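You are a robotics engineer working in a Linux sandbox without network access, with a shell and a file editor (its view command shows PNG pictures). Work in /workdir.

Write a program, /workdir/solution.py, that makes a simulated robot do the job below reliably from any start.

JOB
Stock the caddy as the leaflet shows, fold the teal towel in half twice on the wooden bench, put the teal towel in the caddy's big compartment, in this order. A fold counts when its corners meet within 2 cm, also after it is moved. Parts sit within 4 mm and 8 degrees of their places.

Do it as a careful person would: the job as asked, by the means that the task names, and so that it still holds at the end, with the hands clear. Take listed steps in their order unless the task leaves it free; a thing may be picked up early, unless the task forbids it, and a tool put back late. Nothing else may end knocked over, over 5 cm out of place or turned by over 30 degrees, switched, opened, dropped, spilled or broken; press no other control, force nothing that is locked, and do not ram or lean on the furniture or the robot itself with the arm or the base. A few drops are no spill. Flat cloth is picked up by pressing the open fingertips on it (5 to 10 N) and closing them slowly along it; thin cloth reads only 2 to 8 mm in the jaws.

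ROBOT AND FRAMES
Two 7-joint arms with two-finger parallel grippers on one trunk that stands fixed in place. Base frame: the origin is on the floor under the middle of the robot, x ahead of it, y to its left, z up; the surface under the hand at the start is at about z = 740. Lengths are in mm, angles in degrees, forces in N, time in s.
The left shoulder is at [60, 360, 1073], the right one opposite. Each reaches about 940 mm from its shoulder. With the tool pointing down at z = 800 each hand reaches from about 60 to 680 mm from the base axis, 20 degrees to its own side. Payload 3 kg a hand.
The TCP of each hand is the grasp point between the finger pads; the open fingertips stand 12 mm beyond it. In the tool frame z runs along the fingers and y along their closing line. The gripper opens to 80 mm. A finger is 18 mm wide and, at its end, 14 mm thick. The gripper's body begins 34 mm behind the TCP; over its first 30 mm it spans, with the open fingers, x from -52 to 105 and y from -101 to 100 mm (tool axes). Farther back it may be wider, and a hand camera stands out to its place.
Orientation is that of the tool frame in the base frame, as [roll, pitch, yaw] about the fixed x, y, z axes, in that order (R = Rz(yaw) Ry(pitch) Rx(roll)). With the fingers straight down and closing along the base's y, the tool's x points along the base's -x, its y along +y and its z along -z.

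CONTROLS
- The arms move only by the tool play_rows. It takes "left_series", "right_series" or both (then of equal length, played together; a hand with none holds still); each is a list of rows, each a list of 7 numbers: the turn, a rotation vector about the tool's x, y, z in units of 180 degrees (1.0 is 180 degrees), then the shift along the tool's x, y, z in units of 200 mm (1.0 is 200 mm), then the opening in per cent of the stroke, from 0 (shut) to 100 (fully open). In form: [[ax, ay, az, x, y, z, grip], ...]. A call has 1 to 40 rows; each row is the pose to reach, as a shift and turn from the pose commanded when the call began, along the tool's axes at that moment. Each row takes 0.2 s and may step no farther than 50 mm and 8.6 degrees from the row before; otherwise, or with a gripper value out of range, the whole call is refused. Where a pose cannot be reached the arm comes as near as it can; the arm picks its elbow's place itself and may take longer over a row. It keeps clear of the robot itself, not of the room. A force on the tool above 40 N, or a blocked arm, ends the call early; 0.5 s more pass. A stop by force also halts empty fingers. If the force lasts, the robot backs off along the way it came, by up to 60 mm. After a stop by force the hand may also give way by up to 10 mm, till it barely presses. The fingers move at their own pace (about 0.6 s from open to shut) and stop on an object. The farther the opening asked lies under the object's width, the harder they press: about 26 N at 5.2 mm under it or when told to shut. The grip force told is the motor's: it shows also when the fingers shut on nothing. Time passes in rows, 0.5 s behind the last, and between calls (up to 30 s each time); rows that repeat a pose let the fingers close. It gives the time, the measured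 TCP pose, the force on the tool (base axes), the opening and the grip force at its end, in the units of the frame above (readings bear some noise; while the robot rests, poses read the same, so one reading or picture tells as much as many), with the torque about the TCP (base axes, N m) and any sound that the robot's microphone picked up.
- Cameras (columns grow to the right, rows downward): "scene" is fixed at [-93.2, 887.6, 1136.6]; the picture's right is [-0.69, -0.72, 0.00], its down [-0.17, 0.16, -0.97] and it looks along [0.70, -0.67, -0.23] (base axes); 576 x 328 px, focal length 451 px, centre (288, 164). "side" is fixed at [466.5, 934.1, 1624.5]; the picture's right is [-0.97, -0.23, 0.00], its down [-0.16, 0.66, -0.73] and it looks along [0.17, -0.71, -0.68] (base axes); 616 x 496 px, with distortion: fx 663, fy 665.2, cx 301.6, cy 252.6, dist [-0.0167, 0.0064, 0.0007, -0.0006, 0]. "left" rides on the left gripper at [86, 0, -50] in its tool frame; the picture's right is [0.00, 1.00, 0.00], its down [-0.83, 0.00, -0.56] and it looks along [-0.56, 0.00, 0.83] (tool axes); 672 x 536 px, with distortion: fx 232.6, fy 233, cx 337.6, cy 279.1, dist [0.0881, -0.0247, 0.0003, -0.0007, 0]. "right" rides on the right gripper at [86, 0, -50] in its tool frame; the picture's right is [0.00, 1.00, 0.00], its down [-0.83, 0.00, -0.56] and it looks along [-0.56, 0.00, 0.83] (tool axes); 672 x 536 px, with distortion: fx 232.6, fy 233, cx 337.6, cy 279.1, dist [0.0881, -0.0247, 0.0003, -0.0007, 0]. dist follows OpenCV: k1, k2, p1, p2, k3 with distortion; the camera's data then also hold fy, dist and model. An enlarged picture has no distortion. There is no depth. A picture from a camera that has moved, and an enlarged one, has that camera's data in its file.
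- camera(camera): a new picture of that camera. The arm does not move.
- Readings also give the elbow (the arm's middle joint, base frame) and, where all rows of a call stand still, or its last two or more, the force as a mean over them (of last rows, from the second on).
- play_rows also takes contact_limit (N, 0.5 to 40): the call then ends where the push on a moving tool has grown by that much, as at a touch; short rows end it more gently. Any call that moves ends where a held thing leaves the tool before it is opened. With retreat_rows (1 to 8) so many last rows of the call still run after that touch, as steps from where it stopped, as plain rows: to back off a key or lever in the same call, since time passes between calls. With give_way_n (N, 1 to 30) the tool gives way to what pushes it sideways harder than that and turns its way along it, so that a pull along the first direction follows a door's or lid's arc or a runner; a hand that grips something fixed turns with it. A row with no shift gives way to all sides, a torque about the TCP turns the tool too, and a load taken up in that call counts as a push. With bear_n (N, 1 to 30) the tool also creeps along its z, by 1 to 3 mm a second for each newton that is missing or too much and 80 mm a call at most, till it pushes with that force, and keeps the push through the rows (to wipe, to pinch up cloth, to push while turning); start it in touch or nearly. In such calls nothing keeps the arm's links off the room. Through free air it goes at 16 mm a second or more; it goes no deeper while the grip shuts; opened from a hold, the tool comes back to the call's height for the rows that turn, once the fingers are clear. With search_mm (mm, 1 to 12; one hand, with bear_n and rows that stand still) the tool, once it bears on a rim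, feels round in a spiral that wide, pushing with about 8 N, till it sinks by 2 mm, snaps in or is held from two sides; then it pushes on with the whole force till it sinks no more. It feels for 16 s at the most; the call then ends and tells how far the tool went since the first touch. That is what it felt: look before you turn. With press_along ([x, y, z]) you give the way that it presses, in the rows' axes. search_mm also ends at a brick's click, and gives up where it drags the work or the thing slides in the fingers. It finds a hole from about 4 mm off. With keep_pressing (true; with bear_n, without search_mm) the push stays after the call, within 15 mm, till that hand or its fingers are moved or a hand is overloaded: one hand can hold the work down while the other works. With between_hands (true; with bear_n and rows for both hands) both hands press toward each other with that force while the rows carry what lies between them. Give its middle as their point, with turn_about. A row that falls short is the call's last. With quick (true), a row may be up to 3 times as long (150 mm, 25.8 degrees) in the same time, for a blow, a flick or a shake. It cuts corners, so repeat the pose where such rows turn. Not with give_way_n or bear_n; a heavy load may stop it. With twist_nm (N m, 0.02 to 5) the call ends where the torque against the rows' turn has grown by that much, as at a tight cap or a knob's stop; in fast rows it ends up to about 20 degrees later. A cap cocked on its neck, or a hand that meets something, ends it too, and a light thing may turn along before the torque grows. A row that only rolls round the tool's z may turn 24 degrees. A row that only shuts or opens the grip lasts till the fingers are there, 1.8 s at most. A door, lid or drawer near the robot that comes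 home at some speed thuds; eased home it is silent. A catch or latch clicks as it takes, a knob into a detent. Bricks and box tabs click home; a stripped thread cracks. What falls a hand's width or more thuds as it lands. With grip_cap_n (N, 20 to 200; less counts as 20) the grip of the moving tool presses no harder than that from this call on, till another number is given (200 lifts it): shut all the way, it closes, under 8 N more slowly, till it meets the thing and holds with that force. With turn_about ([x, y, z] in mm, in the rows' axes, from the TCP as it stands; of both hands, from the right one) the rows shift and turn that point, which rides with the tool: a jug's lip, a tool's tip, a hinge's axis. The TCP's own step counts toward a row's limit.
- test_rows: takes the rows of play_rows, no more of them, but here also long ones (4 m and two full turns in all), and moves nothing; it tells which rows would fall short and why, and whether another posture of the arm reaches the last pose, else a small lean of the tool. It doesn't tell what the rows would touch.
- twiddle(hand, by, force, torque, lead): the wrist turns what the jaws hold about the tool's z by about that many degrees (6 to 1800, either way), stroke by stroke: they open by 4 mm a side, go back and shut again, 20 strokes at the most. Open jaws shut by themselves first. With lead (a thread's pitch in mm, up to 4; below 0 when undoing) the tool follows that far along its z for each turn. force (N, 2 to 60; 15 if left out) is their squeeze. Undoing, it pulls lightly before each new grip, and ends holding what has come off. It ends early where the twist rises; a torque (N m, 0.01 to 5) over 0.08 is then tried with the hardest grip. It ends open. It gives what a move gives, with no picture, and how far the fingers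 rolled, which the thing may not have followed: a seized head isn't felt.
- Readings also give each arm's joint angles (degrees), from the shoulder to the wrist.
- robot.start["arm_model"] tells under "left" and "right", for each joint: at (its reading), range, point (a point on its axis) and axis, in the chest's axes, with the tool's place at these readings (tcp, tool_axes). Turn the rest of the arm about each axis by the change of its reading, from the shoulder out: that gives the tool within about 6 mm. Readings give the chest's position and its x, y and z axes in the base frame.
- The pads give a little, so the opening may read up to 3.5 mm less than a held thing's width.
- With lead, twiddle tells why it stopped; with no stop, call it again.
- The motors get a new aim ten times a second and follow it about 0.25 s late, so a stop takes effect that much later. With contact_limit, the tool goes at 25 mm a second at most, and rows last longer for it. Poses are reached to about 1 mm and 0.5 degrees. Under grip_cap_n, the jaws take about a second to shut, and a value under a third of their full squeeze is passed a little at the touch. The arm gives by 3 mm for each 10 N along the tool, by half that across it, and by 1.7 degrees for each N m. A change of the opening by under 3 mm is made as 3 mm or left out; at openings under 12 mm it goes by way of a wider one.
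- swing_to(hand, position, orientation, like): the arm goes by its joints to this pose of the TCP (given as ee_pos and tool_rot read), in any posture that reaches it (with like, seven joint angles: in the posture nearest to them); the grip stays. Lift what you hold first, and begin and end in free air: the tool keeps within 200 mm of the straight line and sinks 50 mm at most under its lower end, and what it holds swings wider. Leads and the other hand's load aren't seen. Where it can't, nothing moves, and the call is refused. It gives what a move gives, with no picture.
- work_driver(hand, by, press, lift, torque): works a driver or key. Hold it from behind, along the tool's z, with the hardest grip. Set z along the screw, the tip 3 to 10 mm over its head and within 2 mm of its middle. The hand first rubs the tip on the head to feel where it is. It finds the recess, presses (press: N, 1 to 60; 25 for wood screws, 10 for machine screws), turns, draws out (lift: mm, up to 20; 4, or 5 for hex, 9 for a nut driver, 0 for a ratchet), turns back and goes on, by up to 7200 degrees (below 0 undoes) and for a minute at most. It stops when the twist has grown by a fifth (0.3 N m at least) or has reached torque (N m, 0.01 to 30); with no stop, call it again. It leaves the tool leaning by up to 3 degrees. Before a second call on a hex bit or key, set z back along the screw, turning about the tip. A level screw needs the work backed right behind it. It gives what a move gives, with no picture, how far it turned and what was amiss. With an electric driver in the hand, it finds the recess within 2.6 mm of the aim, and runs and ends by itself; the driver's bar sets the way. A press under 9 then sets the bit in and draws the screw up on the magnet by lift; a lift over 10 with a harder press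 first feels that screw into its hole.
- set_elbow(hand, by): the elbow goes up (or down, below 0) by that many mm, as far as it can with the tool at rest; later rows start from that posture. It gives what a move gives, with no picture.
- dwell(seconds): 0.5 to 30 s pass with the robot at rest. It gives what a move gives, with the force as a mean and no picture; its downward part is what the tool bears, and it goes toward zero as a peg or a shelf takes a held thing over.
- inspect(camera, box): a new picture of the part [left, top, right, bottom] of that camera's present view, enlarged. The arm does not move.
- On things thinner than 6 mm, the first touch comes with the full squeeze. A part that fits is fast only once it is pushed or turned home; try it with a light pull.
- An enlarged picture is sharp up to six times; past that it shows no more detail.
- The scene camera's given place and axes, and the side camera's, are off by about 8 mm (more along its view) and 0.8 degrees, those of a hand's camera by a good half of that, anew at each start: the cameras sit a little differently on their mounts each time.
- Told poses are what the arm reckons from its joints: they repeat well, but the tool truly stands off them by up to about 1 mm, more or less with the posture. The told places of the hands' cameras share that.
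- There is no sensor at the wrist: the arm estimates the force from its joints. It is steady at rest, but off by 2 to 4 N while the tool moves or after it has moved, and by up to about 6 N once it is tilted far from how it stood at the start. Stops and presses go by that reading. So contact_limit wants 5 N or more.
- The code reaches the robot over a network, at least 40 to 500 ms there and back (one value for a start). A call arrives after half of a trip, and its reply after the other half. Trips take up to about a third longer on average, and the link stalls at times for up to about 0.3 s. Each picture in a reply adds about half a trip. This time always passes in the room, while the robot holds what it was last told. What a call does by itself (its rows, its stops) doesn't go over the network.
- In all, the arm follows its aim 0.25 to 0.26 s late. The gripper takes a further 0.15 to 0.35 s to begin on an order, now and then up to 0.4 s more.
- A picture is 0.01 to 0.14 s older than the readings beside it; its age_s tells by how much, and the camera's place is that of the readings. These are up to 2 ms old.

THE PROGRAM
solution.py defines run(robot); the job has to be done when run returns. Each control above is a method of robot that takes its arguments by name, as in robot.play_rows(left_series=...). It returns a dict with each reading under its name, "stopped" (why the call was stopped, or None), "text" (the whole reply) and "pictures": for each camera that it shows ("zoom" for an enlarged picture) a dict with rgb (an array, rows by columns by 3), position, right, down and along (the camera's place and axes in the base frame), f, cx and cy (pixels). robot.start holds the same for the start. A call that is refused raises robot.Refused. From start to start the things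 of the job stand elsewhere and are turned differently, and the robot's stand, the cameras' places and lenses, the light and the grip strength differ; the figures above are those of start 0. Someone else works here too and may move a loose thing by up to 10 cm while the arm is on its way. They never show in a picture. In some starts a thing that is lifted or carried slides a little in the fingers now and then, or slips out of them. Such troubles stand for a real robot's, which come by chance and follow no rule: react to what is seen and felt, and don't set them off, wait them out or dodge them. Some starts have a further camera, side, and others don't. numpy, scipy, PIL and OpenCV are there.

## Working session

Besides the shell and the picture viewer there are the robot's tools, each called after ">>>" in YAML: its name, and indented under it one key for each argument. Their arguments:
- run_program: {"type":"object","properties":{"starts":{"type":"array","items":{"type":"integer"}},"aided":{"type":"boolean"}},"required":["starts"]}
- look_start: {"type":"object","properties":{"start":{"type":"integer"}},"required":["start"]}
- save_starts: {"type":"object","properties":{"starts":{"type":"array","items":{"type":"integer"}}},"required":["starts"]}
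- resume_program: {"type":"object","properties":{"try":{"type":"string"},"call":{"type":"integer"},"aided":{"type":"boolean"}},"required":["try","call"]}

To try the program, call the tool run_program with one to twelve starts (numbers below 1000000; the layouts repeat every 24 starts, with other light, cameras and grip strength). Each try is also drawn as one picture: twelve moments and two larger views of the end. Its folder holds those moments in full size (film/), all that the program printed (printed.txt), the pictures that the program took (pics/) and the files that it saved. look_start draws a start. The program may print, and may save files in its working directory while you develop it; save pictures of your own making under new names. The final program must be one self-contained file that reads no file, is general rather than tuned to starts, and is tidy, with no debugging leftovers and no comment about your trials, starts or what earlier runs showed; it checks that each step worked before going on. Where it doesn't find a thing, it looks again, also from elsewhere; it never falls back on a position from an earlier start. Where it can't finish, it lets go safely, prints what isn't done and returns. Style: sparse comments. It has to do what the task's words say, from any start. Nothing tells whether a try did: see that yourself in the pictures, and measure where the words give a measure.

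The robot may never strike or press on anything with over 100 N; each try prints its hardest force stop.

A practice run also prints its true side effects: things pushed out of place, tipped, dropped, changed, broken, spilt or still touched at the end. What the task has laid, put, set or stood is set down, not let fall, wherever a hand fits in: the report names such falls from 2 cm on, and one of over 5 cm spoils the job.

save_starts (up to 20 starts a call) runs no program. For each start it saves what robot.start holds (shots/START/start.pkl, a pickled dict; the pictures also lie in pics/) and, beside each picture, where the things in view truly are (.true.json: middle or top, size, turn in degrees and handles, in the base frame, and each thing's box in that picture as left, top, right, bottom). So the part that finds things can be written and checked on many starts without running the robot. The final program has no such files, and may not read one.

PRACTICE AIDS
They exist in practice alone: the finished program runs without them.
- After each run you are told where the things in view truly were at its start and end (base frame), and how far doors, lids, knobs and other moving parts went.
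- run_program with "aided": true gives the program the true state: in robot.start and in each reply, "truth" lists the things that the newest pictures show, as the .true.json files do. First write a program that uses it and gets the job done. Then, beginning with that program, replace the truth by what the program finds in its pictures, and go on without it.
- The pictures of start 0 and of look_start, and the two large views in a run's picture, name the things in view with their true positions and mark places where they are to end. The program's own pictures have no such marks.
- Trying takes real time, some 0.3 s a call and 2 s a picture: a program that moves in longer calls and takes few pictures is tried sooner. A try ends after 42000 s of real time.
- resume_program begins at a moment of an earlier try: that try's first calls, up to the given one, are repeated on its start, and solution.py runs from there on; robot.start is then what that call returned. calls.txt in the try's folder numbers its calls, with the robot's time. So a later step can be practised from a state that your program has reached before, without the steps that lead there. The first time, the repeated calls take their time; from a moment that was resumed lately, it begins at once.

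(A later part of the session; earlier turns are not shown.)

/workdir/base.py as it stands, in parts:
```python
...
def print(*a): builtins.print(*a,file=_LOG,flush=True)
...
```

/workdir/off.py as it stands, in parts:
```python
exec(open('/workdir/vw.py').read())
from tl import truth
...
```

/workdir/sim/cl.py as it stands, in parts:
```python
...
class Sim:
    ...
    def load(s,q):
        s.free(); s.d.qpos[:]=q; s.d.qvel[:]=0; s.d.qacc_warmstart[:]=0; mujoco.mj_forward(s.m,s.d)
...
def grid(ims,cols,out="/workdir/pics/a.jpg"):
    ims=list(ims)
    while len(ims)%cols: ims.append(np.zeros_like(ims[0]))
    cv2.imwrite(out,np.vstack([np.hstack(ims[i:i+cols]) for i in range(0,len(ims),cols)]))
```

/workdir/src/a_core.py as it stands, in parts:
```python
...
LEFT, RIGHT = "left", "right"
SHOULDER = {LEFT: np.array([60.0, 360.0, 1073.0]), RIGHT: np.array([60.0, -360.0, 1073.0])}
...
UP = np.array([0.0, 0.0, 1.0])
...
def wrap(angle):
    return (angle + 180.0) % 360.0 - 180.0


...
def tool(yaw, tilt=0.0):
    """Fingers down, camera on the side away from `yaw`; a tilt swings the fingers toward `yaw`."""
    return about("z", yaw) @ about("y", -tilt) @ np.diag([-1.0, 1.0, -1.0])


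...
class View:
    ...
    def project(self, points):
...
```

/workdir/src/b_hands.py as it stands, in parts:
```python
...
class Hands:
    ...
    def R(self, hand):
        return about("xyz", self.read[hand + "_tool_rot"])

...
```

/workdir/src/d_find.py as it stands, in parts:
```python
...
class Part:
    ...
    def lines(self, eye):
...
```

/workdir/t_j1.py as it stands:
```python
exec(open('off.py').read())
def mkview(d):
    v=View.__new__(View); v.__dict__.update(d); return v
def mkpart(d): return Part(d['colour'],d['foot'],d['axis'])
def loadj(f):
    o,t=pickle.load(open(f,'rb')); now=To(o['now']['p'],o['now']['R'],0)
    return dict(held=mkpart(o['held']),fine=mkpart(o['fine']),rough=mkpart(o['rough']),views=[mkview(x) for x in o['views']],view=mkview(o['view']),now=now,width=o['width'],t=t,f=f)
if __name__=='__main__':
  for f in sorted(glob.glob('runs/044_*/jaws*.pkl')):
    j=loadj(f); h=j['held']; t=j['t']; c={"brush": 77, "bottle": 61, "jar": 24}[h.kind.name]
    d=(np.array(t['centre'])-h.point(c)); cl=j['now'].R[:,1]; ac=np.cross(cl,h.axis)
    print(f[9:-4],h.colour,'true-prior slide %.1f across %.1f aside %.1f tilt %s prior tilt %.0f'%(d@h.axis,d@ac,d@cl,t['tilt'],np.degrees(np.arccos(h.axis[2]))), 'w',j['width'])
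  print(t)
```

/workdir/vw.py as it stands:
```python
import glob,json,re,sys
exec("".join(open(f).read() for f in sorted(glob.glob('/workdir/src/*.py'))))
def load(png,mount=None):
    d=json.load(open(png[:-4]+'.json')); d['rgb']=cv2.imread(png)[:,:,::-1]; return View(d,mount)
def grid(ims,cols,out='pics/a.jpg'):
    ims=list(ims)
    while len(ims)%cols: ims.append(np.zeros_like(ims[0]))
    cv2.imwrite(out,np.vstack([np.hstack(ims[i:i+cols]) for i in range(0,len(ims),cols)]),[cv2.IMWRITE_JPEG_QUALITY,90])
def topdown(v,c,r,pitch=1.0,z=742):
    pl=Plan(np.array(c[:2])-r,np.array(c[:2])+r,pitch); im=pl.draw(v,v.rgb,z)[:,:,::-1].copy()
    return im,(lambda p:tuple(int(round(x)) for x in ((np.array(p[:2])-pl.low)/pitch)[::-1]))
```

```bash
cd /workdir && grep -v "rough\|spotted" runs/044_start1/log.txt | cut -c1-170 | sed -n 1,100p
```

```text
  3   3.7 caddy votes 5.6
 12  20.5 marks 28
 12  20.5 mount [1,-0.3,-4.6,0.2,0.1,0.2] 16.2
 21  42.4 marks 28
 21  42.4 mount [-2.5,4.2,-4,-0,-0.2,0.4] 16.8
 27  58.6 outlooks [-4.4,0.3,0.3] pull 20
 37  81.8 caddy votes 5.5
 39  81.8 transfer left red 10.1 refused 0 grasp [-0.2,-28] place [-22.5,62] 12.0
 41  87.0 before grasp [625,336,758] [1.2,-0.4,0] clarity 27.7 like 10.0
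 44  93.1 holds 12.0 [-0,0.2,0.5]
 48  98.8 fine slide 12.4 across 13.1 aside 0.6 swing 16.1 roll 0.8 clar 26.2
 48  98.8   TRUE in hand [0,-0.4,6.9] tilt 5 prior [-0.6,-0.2,5.3]
 48  98.8 caddy [0.5,3] -0.4 47.1 aim [0.2,-0.2,0] 59.6
 48  98.8 in hand [-19.5,0.3,10] miss [4.3,0.2,-45.8]
 49 102.0 stopped stopped in row 4 (left hand): the arm was blocked (forearm on something outside); the commanded pose is now the measured one
 51 105.3 stopped stopped in row 8 (left hand): the force on the tool changed by as much as was asked; the commanded pose now lies on the row's line, as far along as the 
 51 105.3 sunk 13.7 of 25.0 [0.9,-1.3,-3.9] 11.8
 55 109.8 in place? red [5.7,-3.2,-0.8] 27.3 5.8
 55 109.8 STOCKED red
 57 109.8 transfer left yellow 5.7 refused 0 grasp [-0.7,-28] place [-25.3,62] 6.0
 59 115.6 before grasp [624,296,758] [1.3,-0.2,0] clarity 32.0 like 10.0
 62 122.0 holds 11.8 [-0.2,0.7,0.5]
 66 127.8 fine slide 2.2 across 2.2 aside 0.8 swing 8.7 roll 0.2 clar 24.1
 66 127.8   TRUE in hand [-3.2,-0.2,7.2] tilt 6 prior [-0.7,-0.6,5.3]
 66 127.8 caddy [2.9,-2.2] 0.4 40.4 aim [0.8,-0.9,-0.6] 71.7
 66 127.8 in hand [-5.4,0.1,5.3] miss [8.7,-3.7,-31.5]
 68 132.7 stopped stopped in row 6 (left hand): the force on the tool changed by as much as was asked; the commanded pose now lies on the row's line, as far along as the 
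 68 132.7 sunk -1.7 of 10.0 [1,-1.5,0.2] 11.5
 72 133.9 fine slide -0.3 across 4.0 aside 0.3 swing 2.0 roll -0.1 clar 29.6
 72 133.9   TRUE in hand [-3.2,-0.2,7.1] tilt 2 prior [-3.5,0.1,5.9]
 72 133.9 caddy [0.9,-0.6] -0.1 31.4 aim [0.4,-0.4,-0.1] 54.7
 72 133.9 in hand [-5.4,0.3,5.3] miss [0.9,-1.3,-26.8]
 74 138.4 stopped stopped in row 6 (left hand): the force on the tool changed by as much as was asked; the commanded pose now lies on the row's line, as far along as the 
 74 138.4 sunk -1.0 of 10.0 [0,-1.6,0.7] 11.5
 78 139.7 fine slide -0.8 across 3.5 aside 0.6 swing 1.3 roll -0.1 clar 28.4
 78 139.7   TRUE in hand [-2.6,0.4,7.8] tilt 3 prior [-3.5,0.3,5.9]
 78 139.7 caddy [-0.8,0.1] 0.3 32.4 aim [1.2,-0.9,-0.5] 60.4
 78 139.7 in hand [-5.4,0.8,5.3] miss [-1.9,1,-28]
 80 144.1 sunk 4.6 of 10.0 [-0.3,-1.3,-0.9] 11.8
 83 153.3 stopped stopped in row 6 (left hand): the force on the tool changed by as much as was asked; the commanded pose now lies on the row's line, as far along as the 
 88 160.3 caddy votes 5.1
 93 165.9 transfer left yellow 5.8 refused 0 grasp [-0.4,-28] place [-25.5,62] 6.0
 95 171.6 before grasp [624,297,758] [0.9,-0.7,0] clarity 29.2 like 10.0
 98 178.0 holds 12.0 [-0.4,0.3,-0.5]
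102 183.8 fine slide 0.8 across -0.5 aside 1.3 swing 4.0 roll 0.1 clar 24.6
102 183.8   TRUE in hand [-0.3,-0,4.2] tilt 0 prior [-0.5,-0.3,4.3]
102 183.8 caddy [0.3,3.4] -0.2 40.2 aim [1.2,-0.8,-0.9] 72.2
102 183.8 in hand [-2.3,1.2,3.3] miss [-4.5,3.3,-30.1]
104 189.0 sunk 34.4 of 34.0 [2.4,-1.2,-0.3] 12.0
108 193.3 in place? yellow [5.2,-3.1,-0.4] 28.7 5.8
108 193.3 STOCKED yellow
110 193.3 transfer left green 1.0 refused 0 grasp [-0.5,-28] place [-37.2,62] 0.0
112 199.2 before grasp [624,377,758] [-0.7,-0.4,0] clarity 25.7 like 10.0
115 205.4 holds 12.0 [-0.4,0.2,0]
119 211.2 fine slide 1.0 across 7.6 aside 0.5 swing 11.4 roll 0.5 clar 28.4
119 211.2   TRUE in hand [-2.4,0.3,4.3] tilt 2 prior [-0.7,-0.2,4.7]
119 211.2 caddy [0.3,-1.6] 0.4 39.2 aim [0.7,-0.9,-0.5] 59.8
119 211.2 in hand [-6.9,0.4,10.1] miss [3.4,-4.5,-30.4]
121 216.1 stopped stopped in row 5 (left hand): the force on the tool changed by as much as was asked; the commanded pose now lies on the row's line, as far along as the 
121 216.1 sunk 0.0 of 22.0 [-0.2,-0.5,2] 11.8
125 217.4 fine slide 0.3 across 2.6 aside -0.2 swing 4.1 roll -0.1 clar 28.4
125 217.4   TRUE in hand [-2.4,-0.1,4.6] tilt 9 prior [-5,0.4,10.6]
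125 217.4 caddy [0.8,0.3] -0.3 33.8 aim [1.3,-1.6,-0.6] 49.4
125 217.4 in hand [-6.9,-0,10.1] miss [1.7,0,-27.3]
127 221.9 stopped stopped in row 5 (left hand): the force on the tool changed by as much as was asked; the commanded pose now lies on the row's line, as far along as the 
127 221.9 sunk -1.0 of 19.0 [-0.6,-3.2,-0.4] 11.8
131 223.2 fine slide -0.2 across 2.3 aside -0.0 swing 4.8 roll -0.2 clar 27.5
131 223.2   TRUE in hand [-2.2,-0.5,3.8] tilt 9 prior [-5,-0,10.6]
131 223.2 caddy [-0.1,-0.1] 0.1 33.0 aim [1.4,-1.6,-0.6] 55.6
131 223.2 in hand [-7.4,-0.1,12.3] miss [2,-1,-27.4]
133 227.7 stopped stopped in row 5 (left hand): the arm was blocked (hand on something outside); the commanded pose is now the measured one
133 227.7 sunk -9.7 of 13.0 [-0.5,-2.4,-1.5] 11.8
136 237.7 stopped stopped in row 6 (left hand): the force on the tool changed by as much as was asked; the commanded pose now lies on the row's line, as far along as the 
141 245.3 caddy votes 5.2
146 251.1 transfer left green 1.0 refused 0 grasp [-2,-28] place [-37.6,62] 0.0
148 256.3 before grasp [624,384,758] [-0.8,-1.4,0] clarity 24.9 like 10.0
151 262.4 holds 12.0 [0.3,-0.3,-0.3]
155 268.1 fine slide -0.7 across 9.7 aside -0.5 swing 11.9 roll -0.3 clar 35.1
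155 268.1   TRUE in hand [0.5,-0.6,4.6] tilt 0 prior [0,0.3,4.8]
155 268.1 caddy [1.1,2] -0.1 37.1 aim [1,-1.2,-1] 58.8
155 268.1 in hand [-5.6,-0.1,12.8] miss [3.8,-0.9,-30.3]
157 273.0 stopped stopped in row 6 (left hand): the force on the tool changed by as much as was asked; the commanded pose now lies on the row's line, as far along as the 
157 273.0 sunk 0.4 of 22.0 [-1.1,-4.3,0.5] 12.0
161 274.3 fine slide 1.2 across 0.0 aside 0.4 swing 0.3 roll 0.3 clar 27.9
161 274.3   TRUE in hand [-0.3,-0.2,4.3] tilt 12 prior [-3.7,-0.1,13.3]
161 274.3 caddy [0.5,0] -0.1 33.7 aim [1.2,-1.6,-0.4] 51.7
161 274.3 in hand [-5.6,0.7,12.8] miss [0.1,-1,-27.2]
163 278.8 stopped stopped in row 6 (left hand): the force on the tool changed by as much as was asked; the commanded pose now lies on the row's line, as far along as the 
163 278.8 sunk 0.6 of 22.0 [-0.4,-2,-0.3] 11.8
167 280.1 fine slide 1.5 across 1.8 aside -0.2 swing 2.1 roll 0.1 clar 30.2
167 280.1   TRUE in hand [-0.9,-0.9,4] tilt 12 prior [-3.7,0.7,13.3]
167 280.1 caddy [-0.6,-0.5] 0.3 35.2 aim [1.4,-1.3,-0.2] 54.7
167 280.1 in hand [-5.6,0.6,12.8] miss [-1.8,1.3,-27.3]
169 285.1 stopped stopped in row 6 (left hand): the force on the tool changed by as much as was asked; the commanded pose now lies on the row's line, as far along as the 
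169 285.1 sunk 2.1 of 22.0 [2.1,-0.8,-0.7] 11.8
172 294.7 stopped stopped in row 6 (left hand): the force on the tool changed by as much as was asked; the commanded pose now lies on the row's line, as far along as the 
177 302.4 caddy votes 5.2
182 308.0 transfer left green 1.0 refused 0 grasp [-2.5,-28] place [-37.6,62] 0.0
184 313.1 before grasp [624,391,758] [-0.5,-0.5,0] clarity 24.1 like 10.0
187 319.4 holds 12.0 [0,-0.1,0.6]
```

```bash
cd /workdir && cat > t_j2.py <<'EOF'
exec(open('t_j1.py').read().split("if __name__")[0])
ims=[]
for f in sys.argv[1:]:
    j=loadj('runs/'+f+'.pkl')
    for v in [j['view']]+j['views'][:2]:
        im=v.rgb[:,:,::-1].copy()
        for p,c in ((j['held'],(0,255,0)),(j['fine'],(255,0,255))):
            for l in p.lines(v.eye):
                for q in v.project(l):
                    if np.abs(q).max()<5000: cv2.circle(im,tuple(np.round(q*8).astype(int)),10,c,-1,cv2.LINE_AA,3)
        c=np.zeros((536,672,3),np.uint8); s=min(672/im.shape[1],536/im.shape[0]); im=cv2.resize(im,None,fx=s,fy=s); c[:im.shape[0],:im.shape[1]]=im[:536,:672]; ims.append(cv2.resize(c,None,fx=.8,fy=.8))
    while len(ims)%3: ims.append(np.zeros_like(ims[0]))
grid(ims,3)
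EOF
python3 t_j2.py 044_start1/jaws155 044_start5/jaws137 044_start5/jaws213
```

```text
(no output)
```

View /workdir/pics/a.jpg

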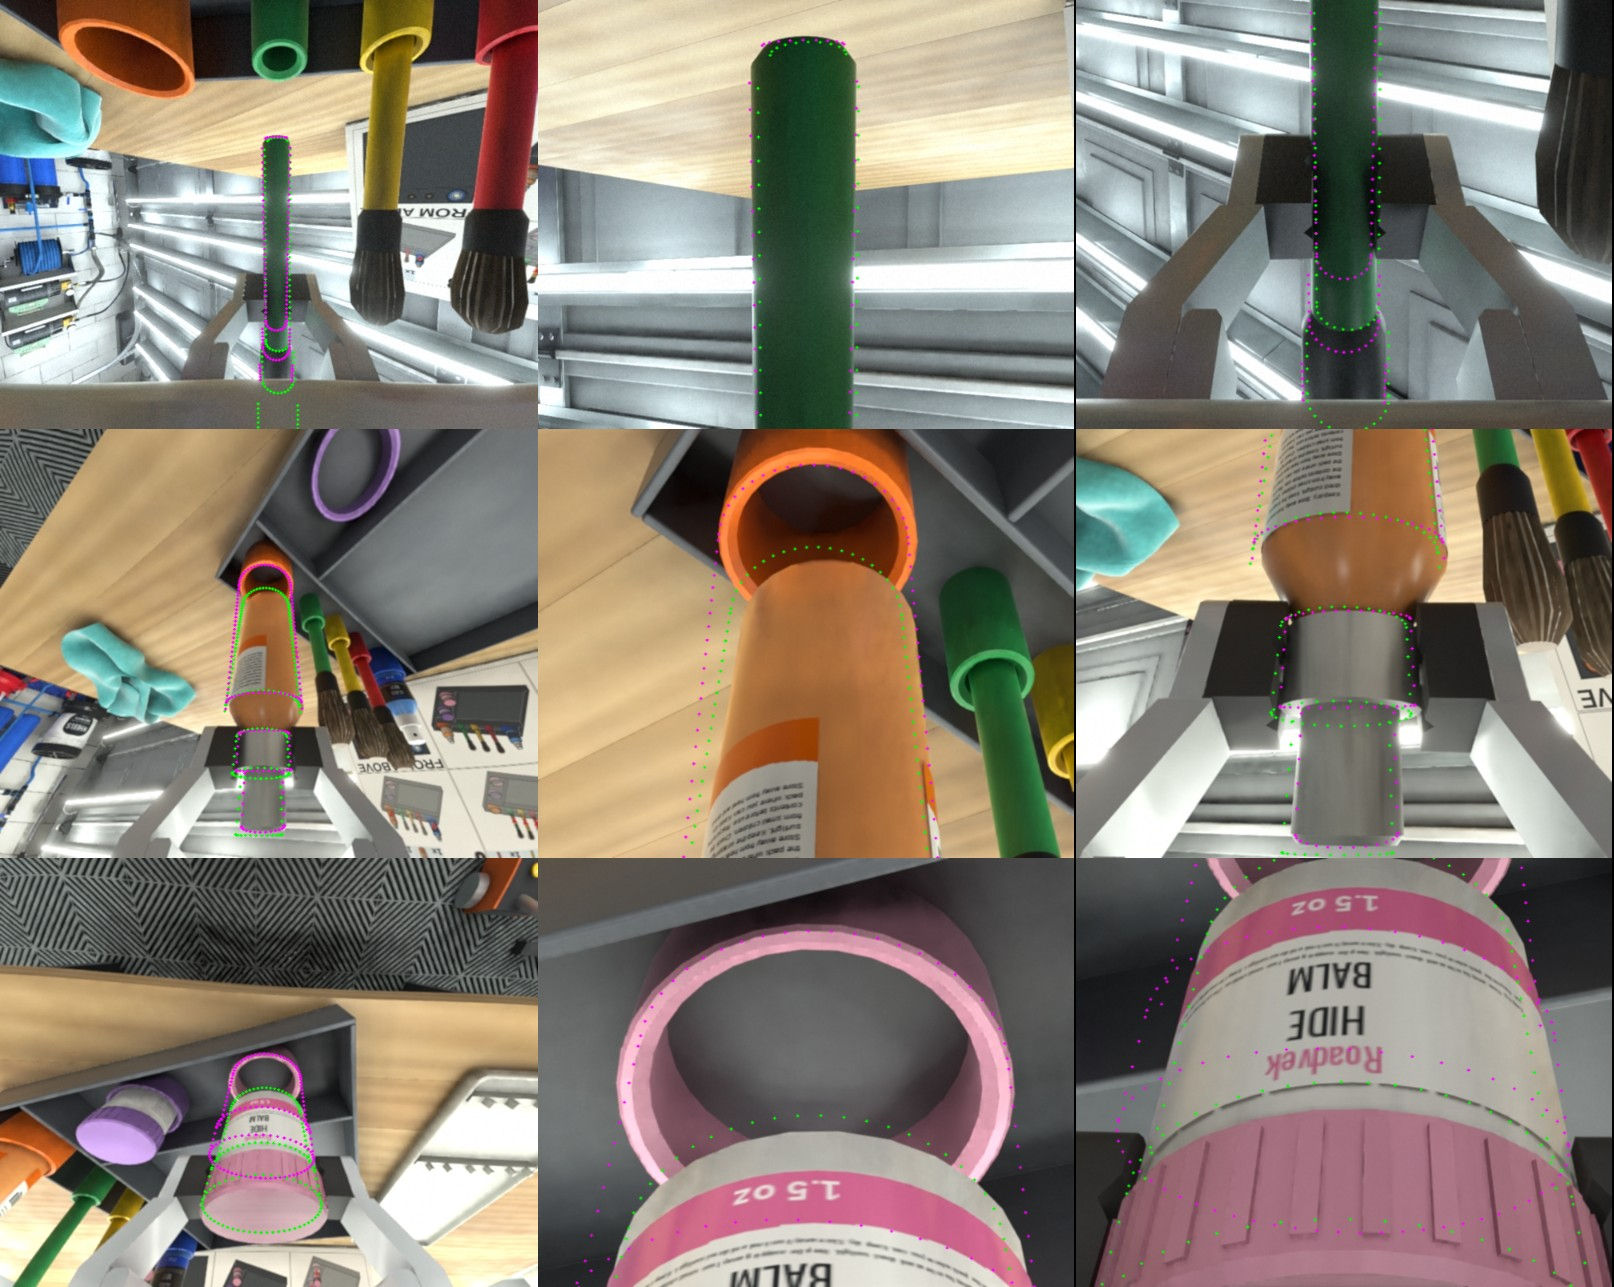

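```bash
cd /workdir && grep -v "rough\|spotted\|TRUE\|fine\|in hand\|caddy" runs/044_start6/log.txt | cut -c1-190 | sed -n 1,42p; echo; grep -v "rough\|spotted\|fine\|in hand\|caddy" runs/044_start3/log.txt | cut -c1-190 | sed -n 1,40p
```

```text
 12  24.5 marks 28
 12  24.5 mount [0.4,-4.2,0.4,0.2,0,0.1] 16.9
 21  49.3 marks 28
 21  49.3 mount [-1,4.6,8,-0.6,-0,0.1] 13.9
 24  60.0 outlooks [4.4,4.2,3.8] pull 0
 26  60.0 transfer left green 10.1 refused 0 grasp [-0.2,-28] place [-19.5,62] 12.0
 28  68.5 before grasp [575,426,758] [0.8,-0.4,0] clarity 24.6 like 10.0
 31  76.1 holds 11.8 [0,-0.4,0.1]
 37  87.3 sunk -7.0 of 28.0 [-0.8,-3.2,0.8] 11.8
 43  94.9 sunk 8.3 of 28.0 [-1.5,-2.3,-0.5] 11.8
 49 101.9 sunk -9.1 of 28.0 [-2.2,-3.8,2.9] 11.8
 52 111.7 stopped stopped in row 6 (left hand): the force on the tool changed by as much as was asked; the commanded pose now lies on the row's line, as far along as the tool got
 62 127.1 transfer left green 10.1 refused 0 grasp [-0.7,-28] place [-19.5,62] 12.0
 64 135.2 before grasp [575,431,758] [0.7,-0.9,0] clarity 25.9 like 10.0
 66 141.1 stopped stopped in row 7 (left hand): the force on the tool changed by as much as was asked; the commanded pose now lies on the row's line, as far along as the tool got
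 67 143.0 holds 11.6 [-0.1,0.6,4.6]
 72 152.7 short left [802,98,870] [808,95,889] [17.4,53.7,2.9,95.8,0.7,-32.6,-2.6]
 74 156.2 stopped stopped in row 5 (left hand): the force on the tool changed by as much as was asked; the commanded pose now lies on the row's line, as far along as the tool got
 74 156.2 sunk -5.2 of 28.0 [-0.8,-2.6,1.1] 11.6
 79 161.4 short left [800,99,874] [810,95,882] [17.6,54.8,2.7,94.9,0.8,-32.6,-2.7]
 81 164.6 stopped stopped in row 5 (left hand): the force on the tool changed by as much as was asked; the commanded pose now lies on the row's line, as far along as the tool got
 81 164.6 sunk -1.7 of 28.0 [-2.2,-3.7,2.4] 11.6
 86 169.6 short left [801,98,873] [806,96,887] [17.3,53.6,3,96.5,0.7,-32.6,-2.6]
 88 172.2 sunk -8.7 of 28.0 [0,-3.7,0.2] 11.6
 91 182.2 stopped stopped in row 6 (left hand): the force on the tool changed by as much as was asked; the commanded pose now lies on the row's line, as far along as the tool got
101 197.1 transfer left green 10.1 refused 0 grasp [-1.5,-28] place [-19.5,62] 12.0
103 204.1 before grasp [575,434,758] [0.4,-0.8,0] clarity 24.4 like 10.0
106 211.2 holds 11.8 [0.1,-0.7,0]
112 222.9 sunk 4.9 of 28.0 [-1.5,-2,-0.3] 11.8
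118 230.6 sunk 8.2 of 28.0 [-3.1,-2.4,1.7] 11.8
124 237.9 sunk -0.5 of 28.0 [-3.1,-4,1.3] 11.8
127 247.9 stopped stopped in row 6 (left hand): the force on the tool changed by as much as was asked; the commanded pose now lies on the row's line, as far along as the tool got
137 262.8 transfer left green 10.1 refused 0 grasp [-2.9,-28] place [-19.5,62] 12.0
139 269.4 before grasp [575,441,758] [0.5,-0.8,0] clarity 23.9 like 10.0
142 277.0 holds 11.8 [0.4,0.1,-0.8]
148 288.9 sunk 4.1 of 28.0 [-0.9,-4.2,0.6] 11.8
154 296.6 sunk 8.2 of 28.0 [-0.7,-1.1,1.1] 11.8
160 303.8 sunk 0.9 of 28.0 [-1.8,-3.5,1.2] 11.8
163 313.8 stopped stopped in row 6 (left hand): the force on the tool changed by as much as was asked; the commanded pose now lies on the row's line, as far along as the tool got
173 328.8 transfer left green 10.1 refused 0 grasp [-3.3,-28] place [-19.5,62] 12.0
175 335.5 before grasp [574,447,758] [0.1,-0.6,0] clarity 23.3 like 10.0
178 342.9 holds 11.8 [0,-0,-0.6]

 12  20.8 marks 28
 12  20.8 mount [-3.4,2.5,3.4,0.1,-0.3,0.3] 17.8
 21  42.6 marks 28
 21  42.6 mount [-2.5,-1.5,-0.6,-0.4,0.1,0.2] 17.6
 24  52.3 outlooks [6,5.5,5.6] pull 0
 26  52.3 transfer left red 10.1 refused 0 grasp [-0,-28] place [-33.4,62] 12.0
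 28  59.6 before grasp [574,334,758] [0.7,0,0] clarity 26.1 like 10.0
 31  66.1 holds 11.9 [0.3,-0.1,-0.2]
 37  78.4 sunk 27.2 of 28.0 [-3,0.8,2.7] 11.9
 41  82.9 in place? red [0.3,0.2,-0.3] 27.6 5.4
 41  82.9 STOCKED red
 43  82.9 transfer left yellow 6.9 refused 0 grasp [0,-28] place [-30.9,62] 12.0
 45  88.9 before grasp [574,294,758] [0.5,-0.2,0] clarity 28.5 like 10.0
 47  93.9 stopped stopped in row 7 (left hand): the force on the tool changed by as much as was asked; the commanded pose now lies on the row's line, as far along as the tool got
 48  95.7 holds 11.7 [0.2,-0.7,4.4]
 53 103.8 short left [637,15,871] [638,14,888] [101,71,-70,118,164,39,-101]
 55 107.0 sunk 9.6 of 10.0 [-3.5,0.2,2.8] 11.7
 59 111.5 in place? yellow [6.5,-4.9,1.7] 17.9 2.7
 70 136.0 FAILED no way to bring the yellow brush to its socket
```

```bash
cd /workdir && grep -v "rough\|spotted\|fine\|caddy" runs/044_start19/log.txt | cut -c1-190 | tail -14; echo;  grep  "test\|transfer\|short" runs/044_start10/log.txt | cut -c1-190 | uniq -f2 | head -30; python3 -c "
import pickle;d=pickle.load(open('shots/0/start.pkl','rb'));print(d['arm_model']['left']['range'],d['arm_model']['right']['range'])"
```

```text
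 62 126.2   TRUE in hand [-1,0,5.2] tilt 0 prior [-0.9,0.2,5.8]
 62 126.2 in hand [-2.7,0.8,4.8] miss [-5.3,-7.2,-28.4]
 64 131.7 sunk 27.4 of 28.0 [-2.9,1.9,-0.2] 11.9
 68 136.3 in place? yellow [-0.8,-1.6,-0.1] 26.5 5.3
 68 136.3 STOCKED yellow
 70 136.3 transfer left green 5.2 refused 0 grasp [-0.2,-28] place [56.3,62] 12.0
 72 142.4 before grasp [575,374,758] [0.3,-1,0] clarity 24.9 like 10.0
 74 147.4 stopped stopped in row 7 (left hand): the force on the tool changed by as much as was asked; the commanded pose now lies on the row's line, as far along as the tool got
 75 149.2 holds 11.7 [0.7,0.3,4.1]
 79 155.1   TRUE in hand [-2.3,0.4,9.2] tilt 1 prior [-1.6,-0.3,8.9]
 79 155.1 in hand [-5.6,-0.1,4.2] miss [5.5,10.8,-33.8]
 81 160.7 sunk 15.7 of 16.0 [-0.4,2.8,2.4] 11.7
 85 165.2 in place? green [4.3,-4.6,0.1] 13.6 0.8
105 209.1 FAILED not found: the green brush

 29  53.3 transfer left green 9.2 refused 0 grasp [-0.4,-28] place [35.8,62] 12.0
 46  83.2 transfer left yellow 7.1 refused 0 grasp [-0.5,-28] place [-54.5,62] 12.0
 63 109.1 transfer left red 6.9 refused 0 grasp [-0.3,-28] place [-54.7,62] 12.0
 80 134.6 transfer left orange 9.5 refused 0 grasp [2.9,15] place [-35.8,15] 12.0
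 97 157.0 transfer left blue 14.3 refused 0 grasp [-17.7,15] place [-19.1,15] 0.0
120 183.7 transfer left pink 10.6 refused 0 grasp [77.6,-42] place [-183,-42] 6.0
137 212.3 test left hand would fall short: row 10, 11, 12, 13, 14 (row 10: joint 2, 7 at its end (1 is at the shoulder); short by 8.0 m
138 212.3 test left hand would fall short: row 10, 11, 12, 13, 14, 15 (row 10: joint 2, 7 at its end (1 is at the shoulder); short by 7
139 212.3 test left hand would fall short: row 10, 11, 12, 13, 14, 15, 16 (row 10: joint 2, 7 at its end (1 is at the shoulder); short 
140 212.3 test left hand would fall short: row 10, 11, 12, 13, 14, 15 (row 10: joint 2, 7 at its end (1 is at the shoulder); short by 7
141 212.3 test left hand would fall short: row 10, 11, 12, 13, 14, 15 (row 10: joint 2, 7 at its end (1 is at the shoulder); short by 8
142 212.3 test left hand would fall short: row 10, 11, 12, 13, 14, 15, 16 (row 10: joint 2, 7 at its end (1 is at the shoulder); short 
144 212.3 test left hand would fall short: row 12, 13, 14, 15, 16, 17, 18 (row 12: joint 7 at its end (1 is at the shoulder); short by 
145 212.3 test left hand would fall short: row 10, 11, 12, 13, 14 (row 10: joint 2, 7 at its end (1 is at the shoulder); short by 8.0 m
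146 212.3 test left hand would fall short: row 10, 11, 12, 13, 14, 15 (row 10: joint 2, 7 at its end (1 is at the shoulder); short by 8
147 212.3 test left hand would fall short: row 10, 11, 12, 13, 14, 15 (row 10: joint 2, 7 at its end (1 is at the shoulder); short by 9
149 212.3 test left hand would fall short: row 12, 13, 14, 15, 16, 17, 18 (row 12: joint 7 at its end (1 is at the shoulder); short by 
151 212.3 test left hand would fall short: row 12, 13, 14, 15, 16, 17 (row 12: joint 7 at its end (1 is at the shoulder); short by 25.0
157 212.3 test left hand would fall short: row 12, 13, 14, 15, 16, 17, 18 (row 12: joint 7 at its end (1 is at the shoulder); short by 
159 212.3 test left hand would fall short: row 12, 13, 14, 15, 16, 17 (row 12: joint 7 at its end (1 is at the shoulder); short by 25.0
161 212.3 test left hand would fall short: row 12, 13, 14, 15, 16, 17, 18 (row 12: joint 7 at its end (1 is at the shoulder); short by 
163 212.3 transfer left purple -1.7 refused 17 grasp [-36,15] place [-50.7,15] 12.0
166 222.6 transfer right purple 7.0 refused 0 grasp [30.7,30] place [35.5,30] 12.0
168 222.6 transfer left purple 14.7 refused 0 grasp [-45,0] place [-34.3,0] 0.0
184 244.4 transfer left purple 6.6 refused 0 grasp [-97.3,-42] place [-150,-42] 12.0
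[[-164.0, 164.0], [-99.0, 99.0], [-164.0, 164.0], [6.0, 174.0], [-164.0, 164.0], [-33.0, 179.0], [-209.0, 119.0]] [[-164.0, 164.0], [-99.0, 99.0], [-164.0, 164.0], [6.0, 174.0], [-164.0, 164.0], [-33.0, 179.0], [-209.0, 119.0]]
```

```bash
cd /workdir && sed -n 24,38p runs/044_start3/calls.txt | cut -c1-300; python3 -c "
import pickle,numpy as np;np.set_printoptions(precision=3,suppress=True,linewidth=150)
d=pickle.load(open('shots/0/start.pkl','rb'));m=d['arm_model']['left']
for k,v in m.items(): print(k,np.array(v) if not isinstance(v,str) else v)
print([k for k in d['arm_model']]); m=d['arm_model']['right']; print(m['at'],m['point'][0],m['axis'][0])"
```

```text
24 52.5 s camera
25 57.3 s test_rows
26 57.5 s test_rows
27 59.6 s play_rows
28 59.8 s camera
29 61.1 s play_rows
30 64.4 s play_rows
31 66.1 s play_rows
32 73.0 s play_rows
33 73.2 s camera
34 74.0 s inspect
35 74.2 s inspect
36 75.8 s play_rows
37 78.4 s play_rows
38 80.1 s play_rows
at [-48.22 -22.36  -0.35 141.36  -0.14  60.98 -48.53]
range [[-164.  164.]
 [ -99.   99.]
 [-164.  164.]
 [   6.  174.]
 [-164.  164.]
 [ -33.  179.]
 [-209.  119.]]
point [[ 60.  360.    0. ]
 [ 60.  360.    0. ]
 [-20.1 270.4 292.3]
 [ 30.4 327.6 323.6]
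 [279.4 609.1 209.6]
 [279.4 609.1 209.6]
 [337.8 675.  102.6]]
axis [[ 0.     0.    -1.   ]
 [-0.746  0.666  0.   ]
 [ 0.253  0.284 -0.925]
 [-0.75   0.662 -0.002]
 [-0.58  -0.655  0.485]
 [-0.749  0.663 -0.   ]
 [-0.    -0.     1.   ]]
slides [False False False False False False False]
tcp [337.8 675.    2.6]
tool_axes [[-1.     0.001 -0.   ]
 [ 0.001  1.     0.   ]
 [ 0.     0.    -1.   ]]
['left', 'right']
[14.22, -1.6, 4.32, 121.13, 0.14, 60.43, 18.48] [60.0, -360.0, 0.0] [0.0, 0.0, 1.0]
```

```bash
cd /workdir && cat > t_ik4.py <<'EOF'
exec(open('/workdir/vw.py').read())
np.set_printoptions(precision=0,suppress=True,linewidth=170)
def postures(hand,p,R):
    side=1 if hand==LEFT else -1
    q7=np.repeat(np.arange(-208,119,4.0),2); sign=np.tile([1,-1],len(q7)//2)
    z=R[:,2]; e=-np.outer(np.cos(np.radians(q7)),R[:,0])-side*np.outer(np.sin(np.radians(q7)),R[:,1])
    W=p-207*z-88*e; d=np.linalg.norm(W-SHOULDER[hand],axis=1); u=(W-SHOULDER[hand])/d[:,None]
    with np.errstate(invalid='ignore'):
        cone=np.arccos((392.8**2+d*d-326.6**2)/(2*392.8*d))+0.2116
        A,B=u@z,(u*e).sum(1)
        q6=np.arctan2(B,A)+sign*np.arccos(np.cos(cone)/np.hypot(A,B))
    f=np.outer(np.cos(q6),z)+np.sin(q6)[:,None]*e
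    n=u*(f*u).sum(1)[:,None]-f; n/=np.linalg.norm(n,axis=1,keepdims=True)
    j4=np.cross(n,u); j6=np.cross(e,z)
    q5=np.degrees(np.arctan2((np.cross(j4,j6)*f).sum(1),(j4*j6).sum(1)))
    lat=np.cross(UP,u); lat/=np.linalg.norm(lat,axis=1,keepdims=True)
    psi=np.degrees(np.arctan2((n*lat).sum(1),(n*np.cross(u,lat)).sum(1)))
    ok=np.isfinite(q6)
    return np.column_stack([psi,q5,wrap(np.degrees(q6)),q7,719-d,W[:,2]])[ok]
if __name__=='__main__':
  print(postures(LEFT,np.array([338.2,674.9,1075.6]),tool(0))[np.argsort(np.abs(postures(LEFT,np.array([338.2,674.9,1075.6]),tool(0))[:,0]))[:2]])
  for r in (600,680,760,840,900):
    print('r',r)
    for dl in (0,10,20,30,40,55,70,90):
        P=postures(LEFT,SHOULDER[LEFT]*[1,1,0]+[r,0,830],tool(dl,62))
        m=np.minimum.reduce([164-abs(P[:,1]),P[:,2]+33,P[:,3]+209,119-P[:,3]]) if len(P) else []
        s=''
        for lim in (15,35,60):
            k=np.flatnonzero(abs(P[:,0])<lim) if len(P) else []
            s+=' | %3.0f %-32s'%(m[k].max(),P[k[m[k].argmax()]]) if len(k) else ' | %36s'%''
        print('%3d'%dl,s)
EOF
python3 t_ik4.py
```

```text
[[   1.    1.   61.  -48.  326. 1283.]
 [  -4.   -4.   61.  -52.  326. 1283.]]
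r 600
  0  | -13 [  13.  177.   37. -196.  256. 1002.] | -10 [ -33. -174.   38. -140.  258.  987.] |  -7 [ -58. -171.   42. -112.  263.  956.]
 10  |   2 [  15.  162.   42. -204.  262.  998.] |   2 [  15.  162.   42. -204.  262.  998.] |   2 [  15.  162.   42. -204.  262.  998.]
 20  |  17 [  -4.  147.   38. -192.  253. 1003.] |  17 [  -4.  147.   38. -192.  253. 1003.] |  17 [  -4.  147.   38. -192.  253. 1003.]
 30  |  17 [ -14.  130.   34. -192.  243. 1003.] |  33 [ -32.  131.   21. -176.  228. 1005.] |  33 [ -32.  131.   21. -176.  228. 1005.]
 40  |   5 [  -5.  115.   43. -204.  243.  998.] |  17 [ -35.  107.   20. -192.  229. 1003.] |  29 [ -56.  105.    3. -180.  214. 1005.]
 55  |                                      |  -6 [ -32. -122.  -39.  -40.  120.  868.] |   2 [ -55. -160.  -31.  -68.  102.  898.]
 70  | -30 [ -10. -118.  -63.  -44.   62.  871.] | -22 [ -33. -143.  -55.  -56.   55.  884.] |  11 [-59.   9.  27. 108. 222. 951.] 
 90  |                                      |                                      |   7 [-56.   4.  52. 112. 162. 956.] 
r 680
  0  | -12 [  12.  176.   28. -196.  177. 1002.] |  -6 [ -34. -170.   31. -136.  181.  983.] |  -2 [ -58. -166.   36. -108.  188.  951.]
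 10  |   5 [  10.  159.   33. -204.  183.  998.] |   5 [  10.  159.   33. -204.  183.  998.] |   5 [  10.  159.   33. -204.  183.  998.]
 20  |  20 [ -15.  144.   25. -188.  171. 1004.] |  20 [ -15.  144.   25. -188.  171. 1004.] |  20 [ -15.  144.   25. -188.  171. 1004.]
 30  |   5 [  -9.  125.   32. -204.  176.  998.] |  21 [ -32.  122.   17. -188.  160. 1004.] |  37 [ -47.  127.    6. -172.  146. 1004.]
 40  |  -8 [-15. -84. -41. -28. 114. 859.]  |   2 [-30. -96. -31. -28. 114. 859.]  |  14 [ -55. -150.  -19.  -68.   84.  898.]
 55  | -23 [  -8. -107.  -56.  -52.   39.  879.] | -13 [ -34. -137.  -46.  -64.   31.  893.] |  11 [-60.  20.  13. 108. 183. 951.] 
 70  |                                      |                                      |  15 [-59.   7.  33. 104. 148. 946.] 
 90  |                                      |                                      |  11 [-58.   1.  61. 108.  87. 951.] 
r 760
  0  |  -6 [  0.   0. -39.   0. 138. 849.]  |  -1 [ -33. -165.   22. -132.  103.  979.] |   4 [ -56. -160.   28. -104.  112.  946.]
 10  |   9 [   0.  155.   20. -200.  102. 1000.] |   9 [   0.  155.   20. -200.  102. 1000.] |   9 [   0.  155.   20. -200.  102. 1000.]
 20  |   9 [ -15.  134.   18. -200.  100. 1000.] |  26 [ -33.  138.    9. -180.   86. 1005.] |  26 [ -33.  138.    9. -180.   86. 1005.]
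 30  |  -1 [-13. -78. -34. -36.  67. 864.]  |   5 [-24. -83. -28. -32.  70. 861.]  |  22 [-54. -84. -11.  -8.  93. 850.] 
 40  | -10 [ -12. -110.  -43.  -68.   10.  898.] |  -6 [ -29. -132.  -39.  -76.    6.  908.] |   7 [-60.  36.   2. 112. 126. 956.] 
 55  |                                      |                                      |  19 [-59.  14.  21. 100. 109. 941.] 
 70  |                                      |                                      |  15 [-55.  13.  43. 104.  72. 946.] 
 90  |                                      |   3 [-26.  34.  80. 116.  10. 961.]  |  11 [-53.   7.  76. 108.  11. 951.] 
r 840
  0  |   7 [  0.   0. -26.   0.  64. 849.]  |  15 [ -32. -149.   10. -116.   30.  961.] |  17 [ -51. -147.   16.  -96.   38.  935.]
 10  |   9 [-13. -26. -24.  -4.  58. 850.]  |  21 [ -26.  143.   -1. -188.   17. 1004.] |  27 [ -58. -137.    5.  -72.   26.  903.]
 20  |                                      |   3 [ 28. 131.  32. 116.  51. 961.]  |  24 [-47. -77.  -9. -16.  36. 852.] 
 30  |                                      |   3 [ 27. 123.  42. 116.  52. 961.]  |  31 [-60.  13.  -2.  84.  66. 919.] 
 40  |                                      |   3 [ 25. 114.  50. 116.  45. 961.]  |  31 [-60.  11.  11.  88.  58. 924.] 
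 55  |                                      |  11 [-32.  46.  40. 108.  28. 951.]  |  23 [-55.  15.  34.  96.  32. 935.] 
 70  |                                      |                                      |                                     
 90  |                                      |                                      |                                     
r 900
  0  |  31 [-12. -58.  -2. -44.  -0. 871.]  |  31 [-12. -58.  -2. -44.  -0. 871.]  |  31 [-12. -58.  -2. -44.  -0. 871.] 
 10  |                                      |  34 [-16.  62.   1.  80.   1. 914.]  |  39 [ 42. 118.  16.  80.   1. 914.] 
 20  |                                      |  31 [-34.  47.   6.  88.   6. 924.]  |  36 [-43.  31.   3.  80.   9. 914.] 
 30  |                                      |  27 [-32.  47.  18.  92.   5. 930.]  |  45 [-59.   1.  12.  72.   9. 903.] 
 40  |                                      |                                      |  35 [-50.  17.  31.  84.  -0. 919.] 
 55  |                                      |                                      |                                     
 70  |                                      |                                      |                                     
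 90  |                                      |                                      |                                     
```

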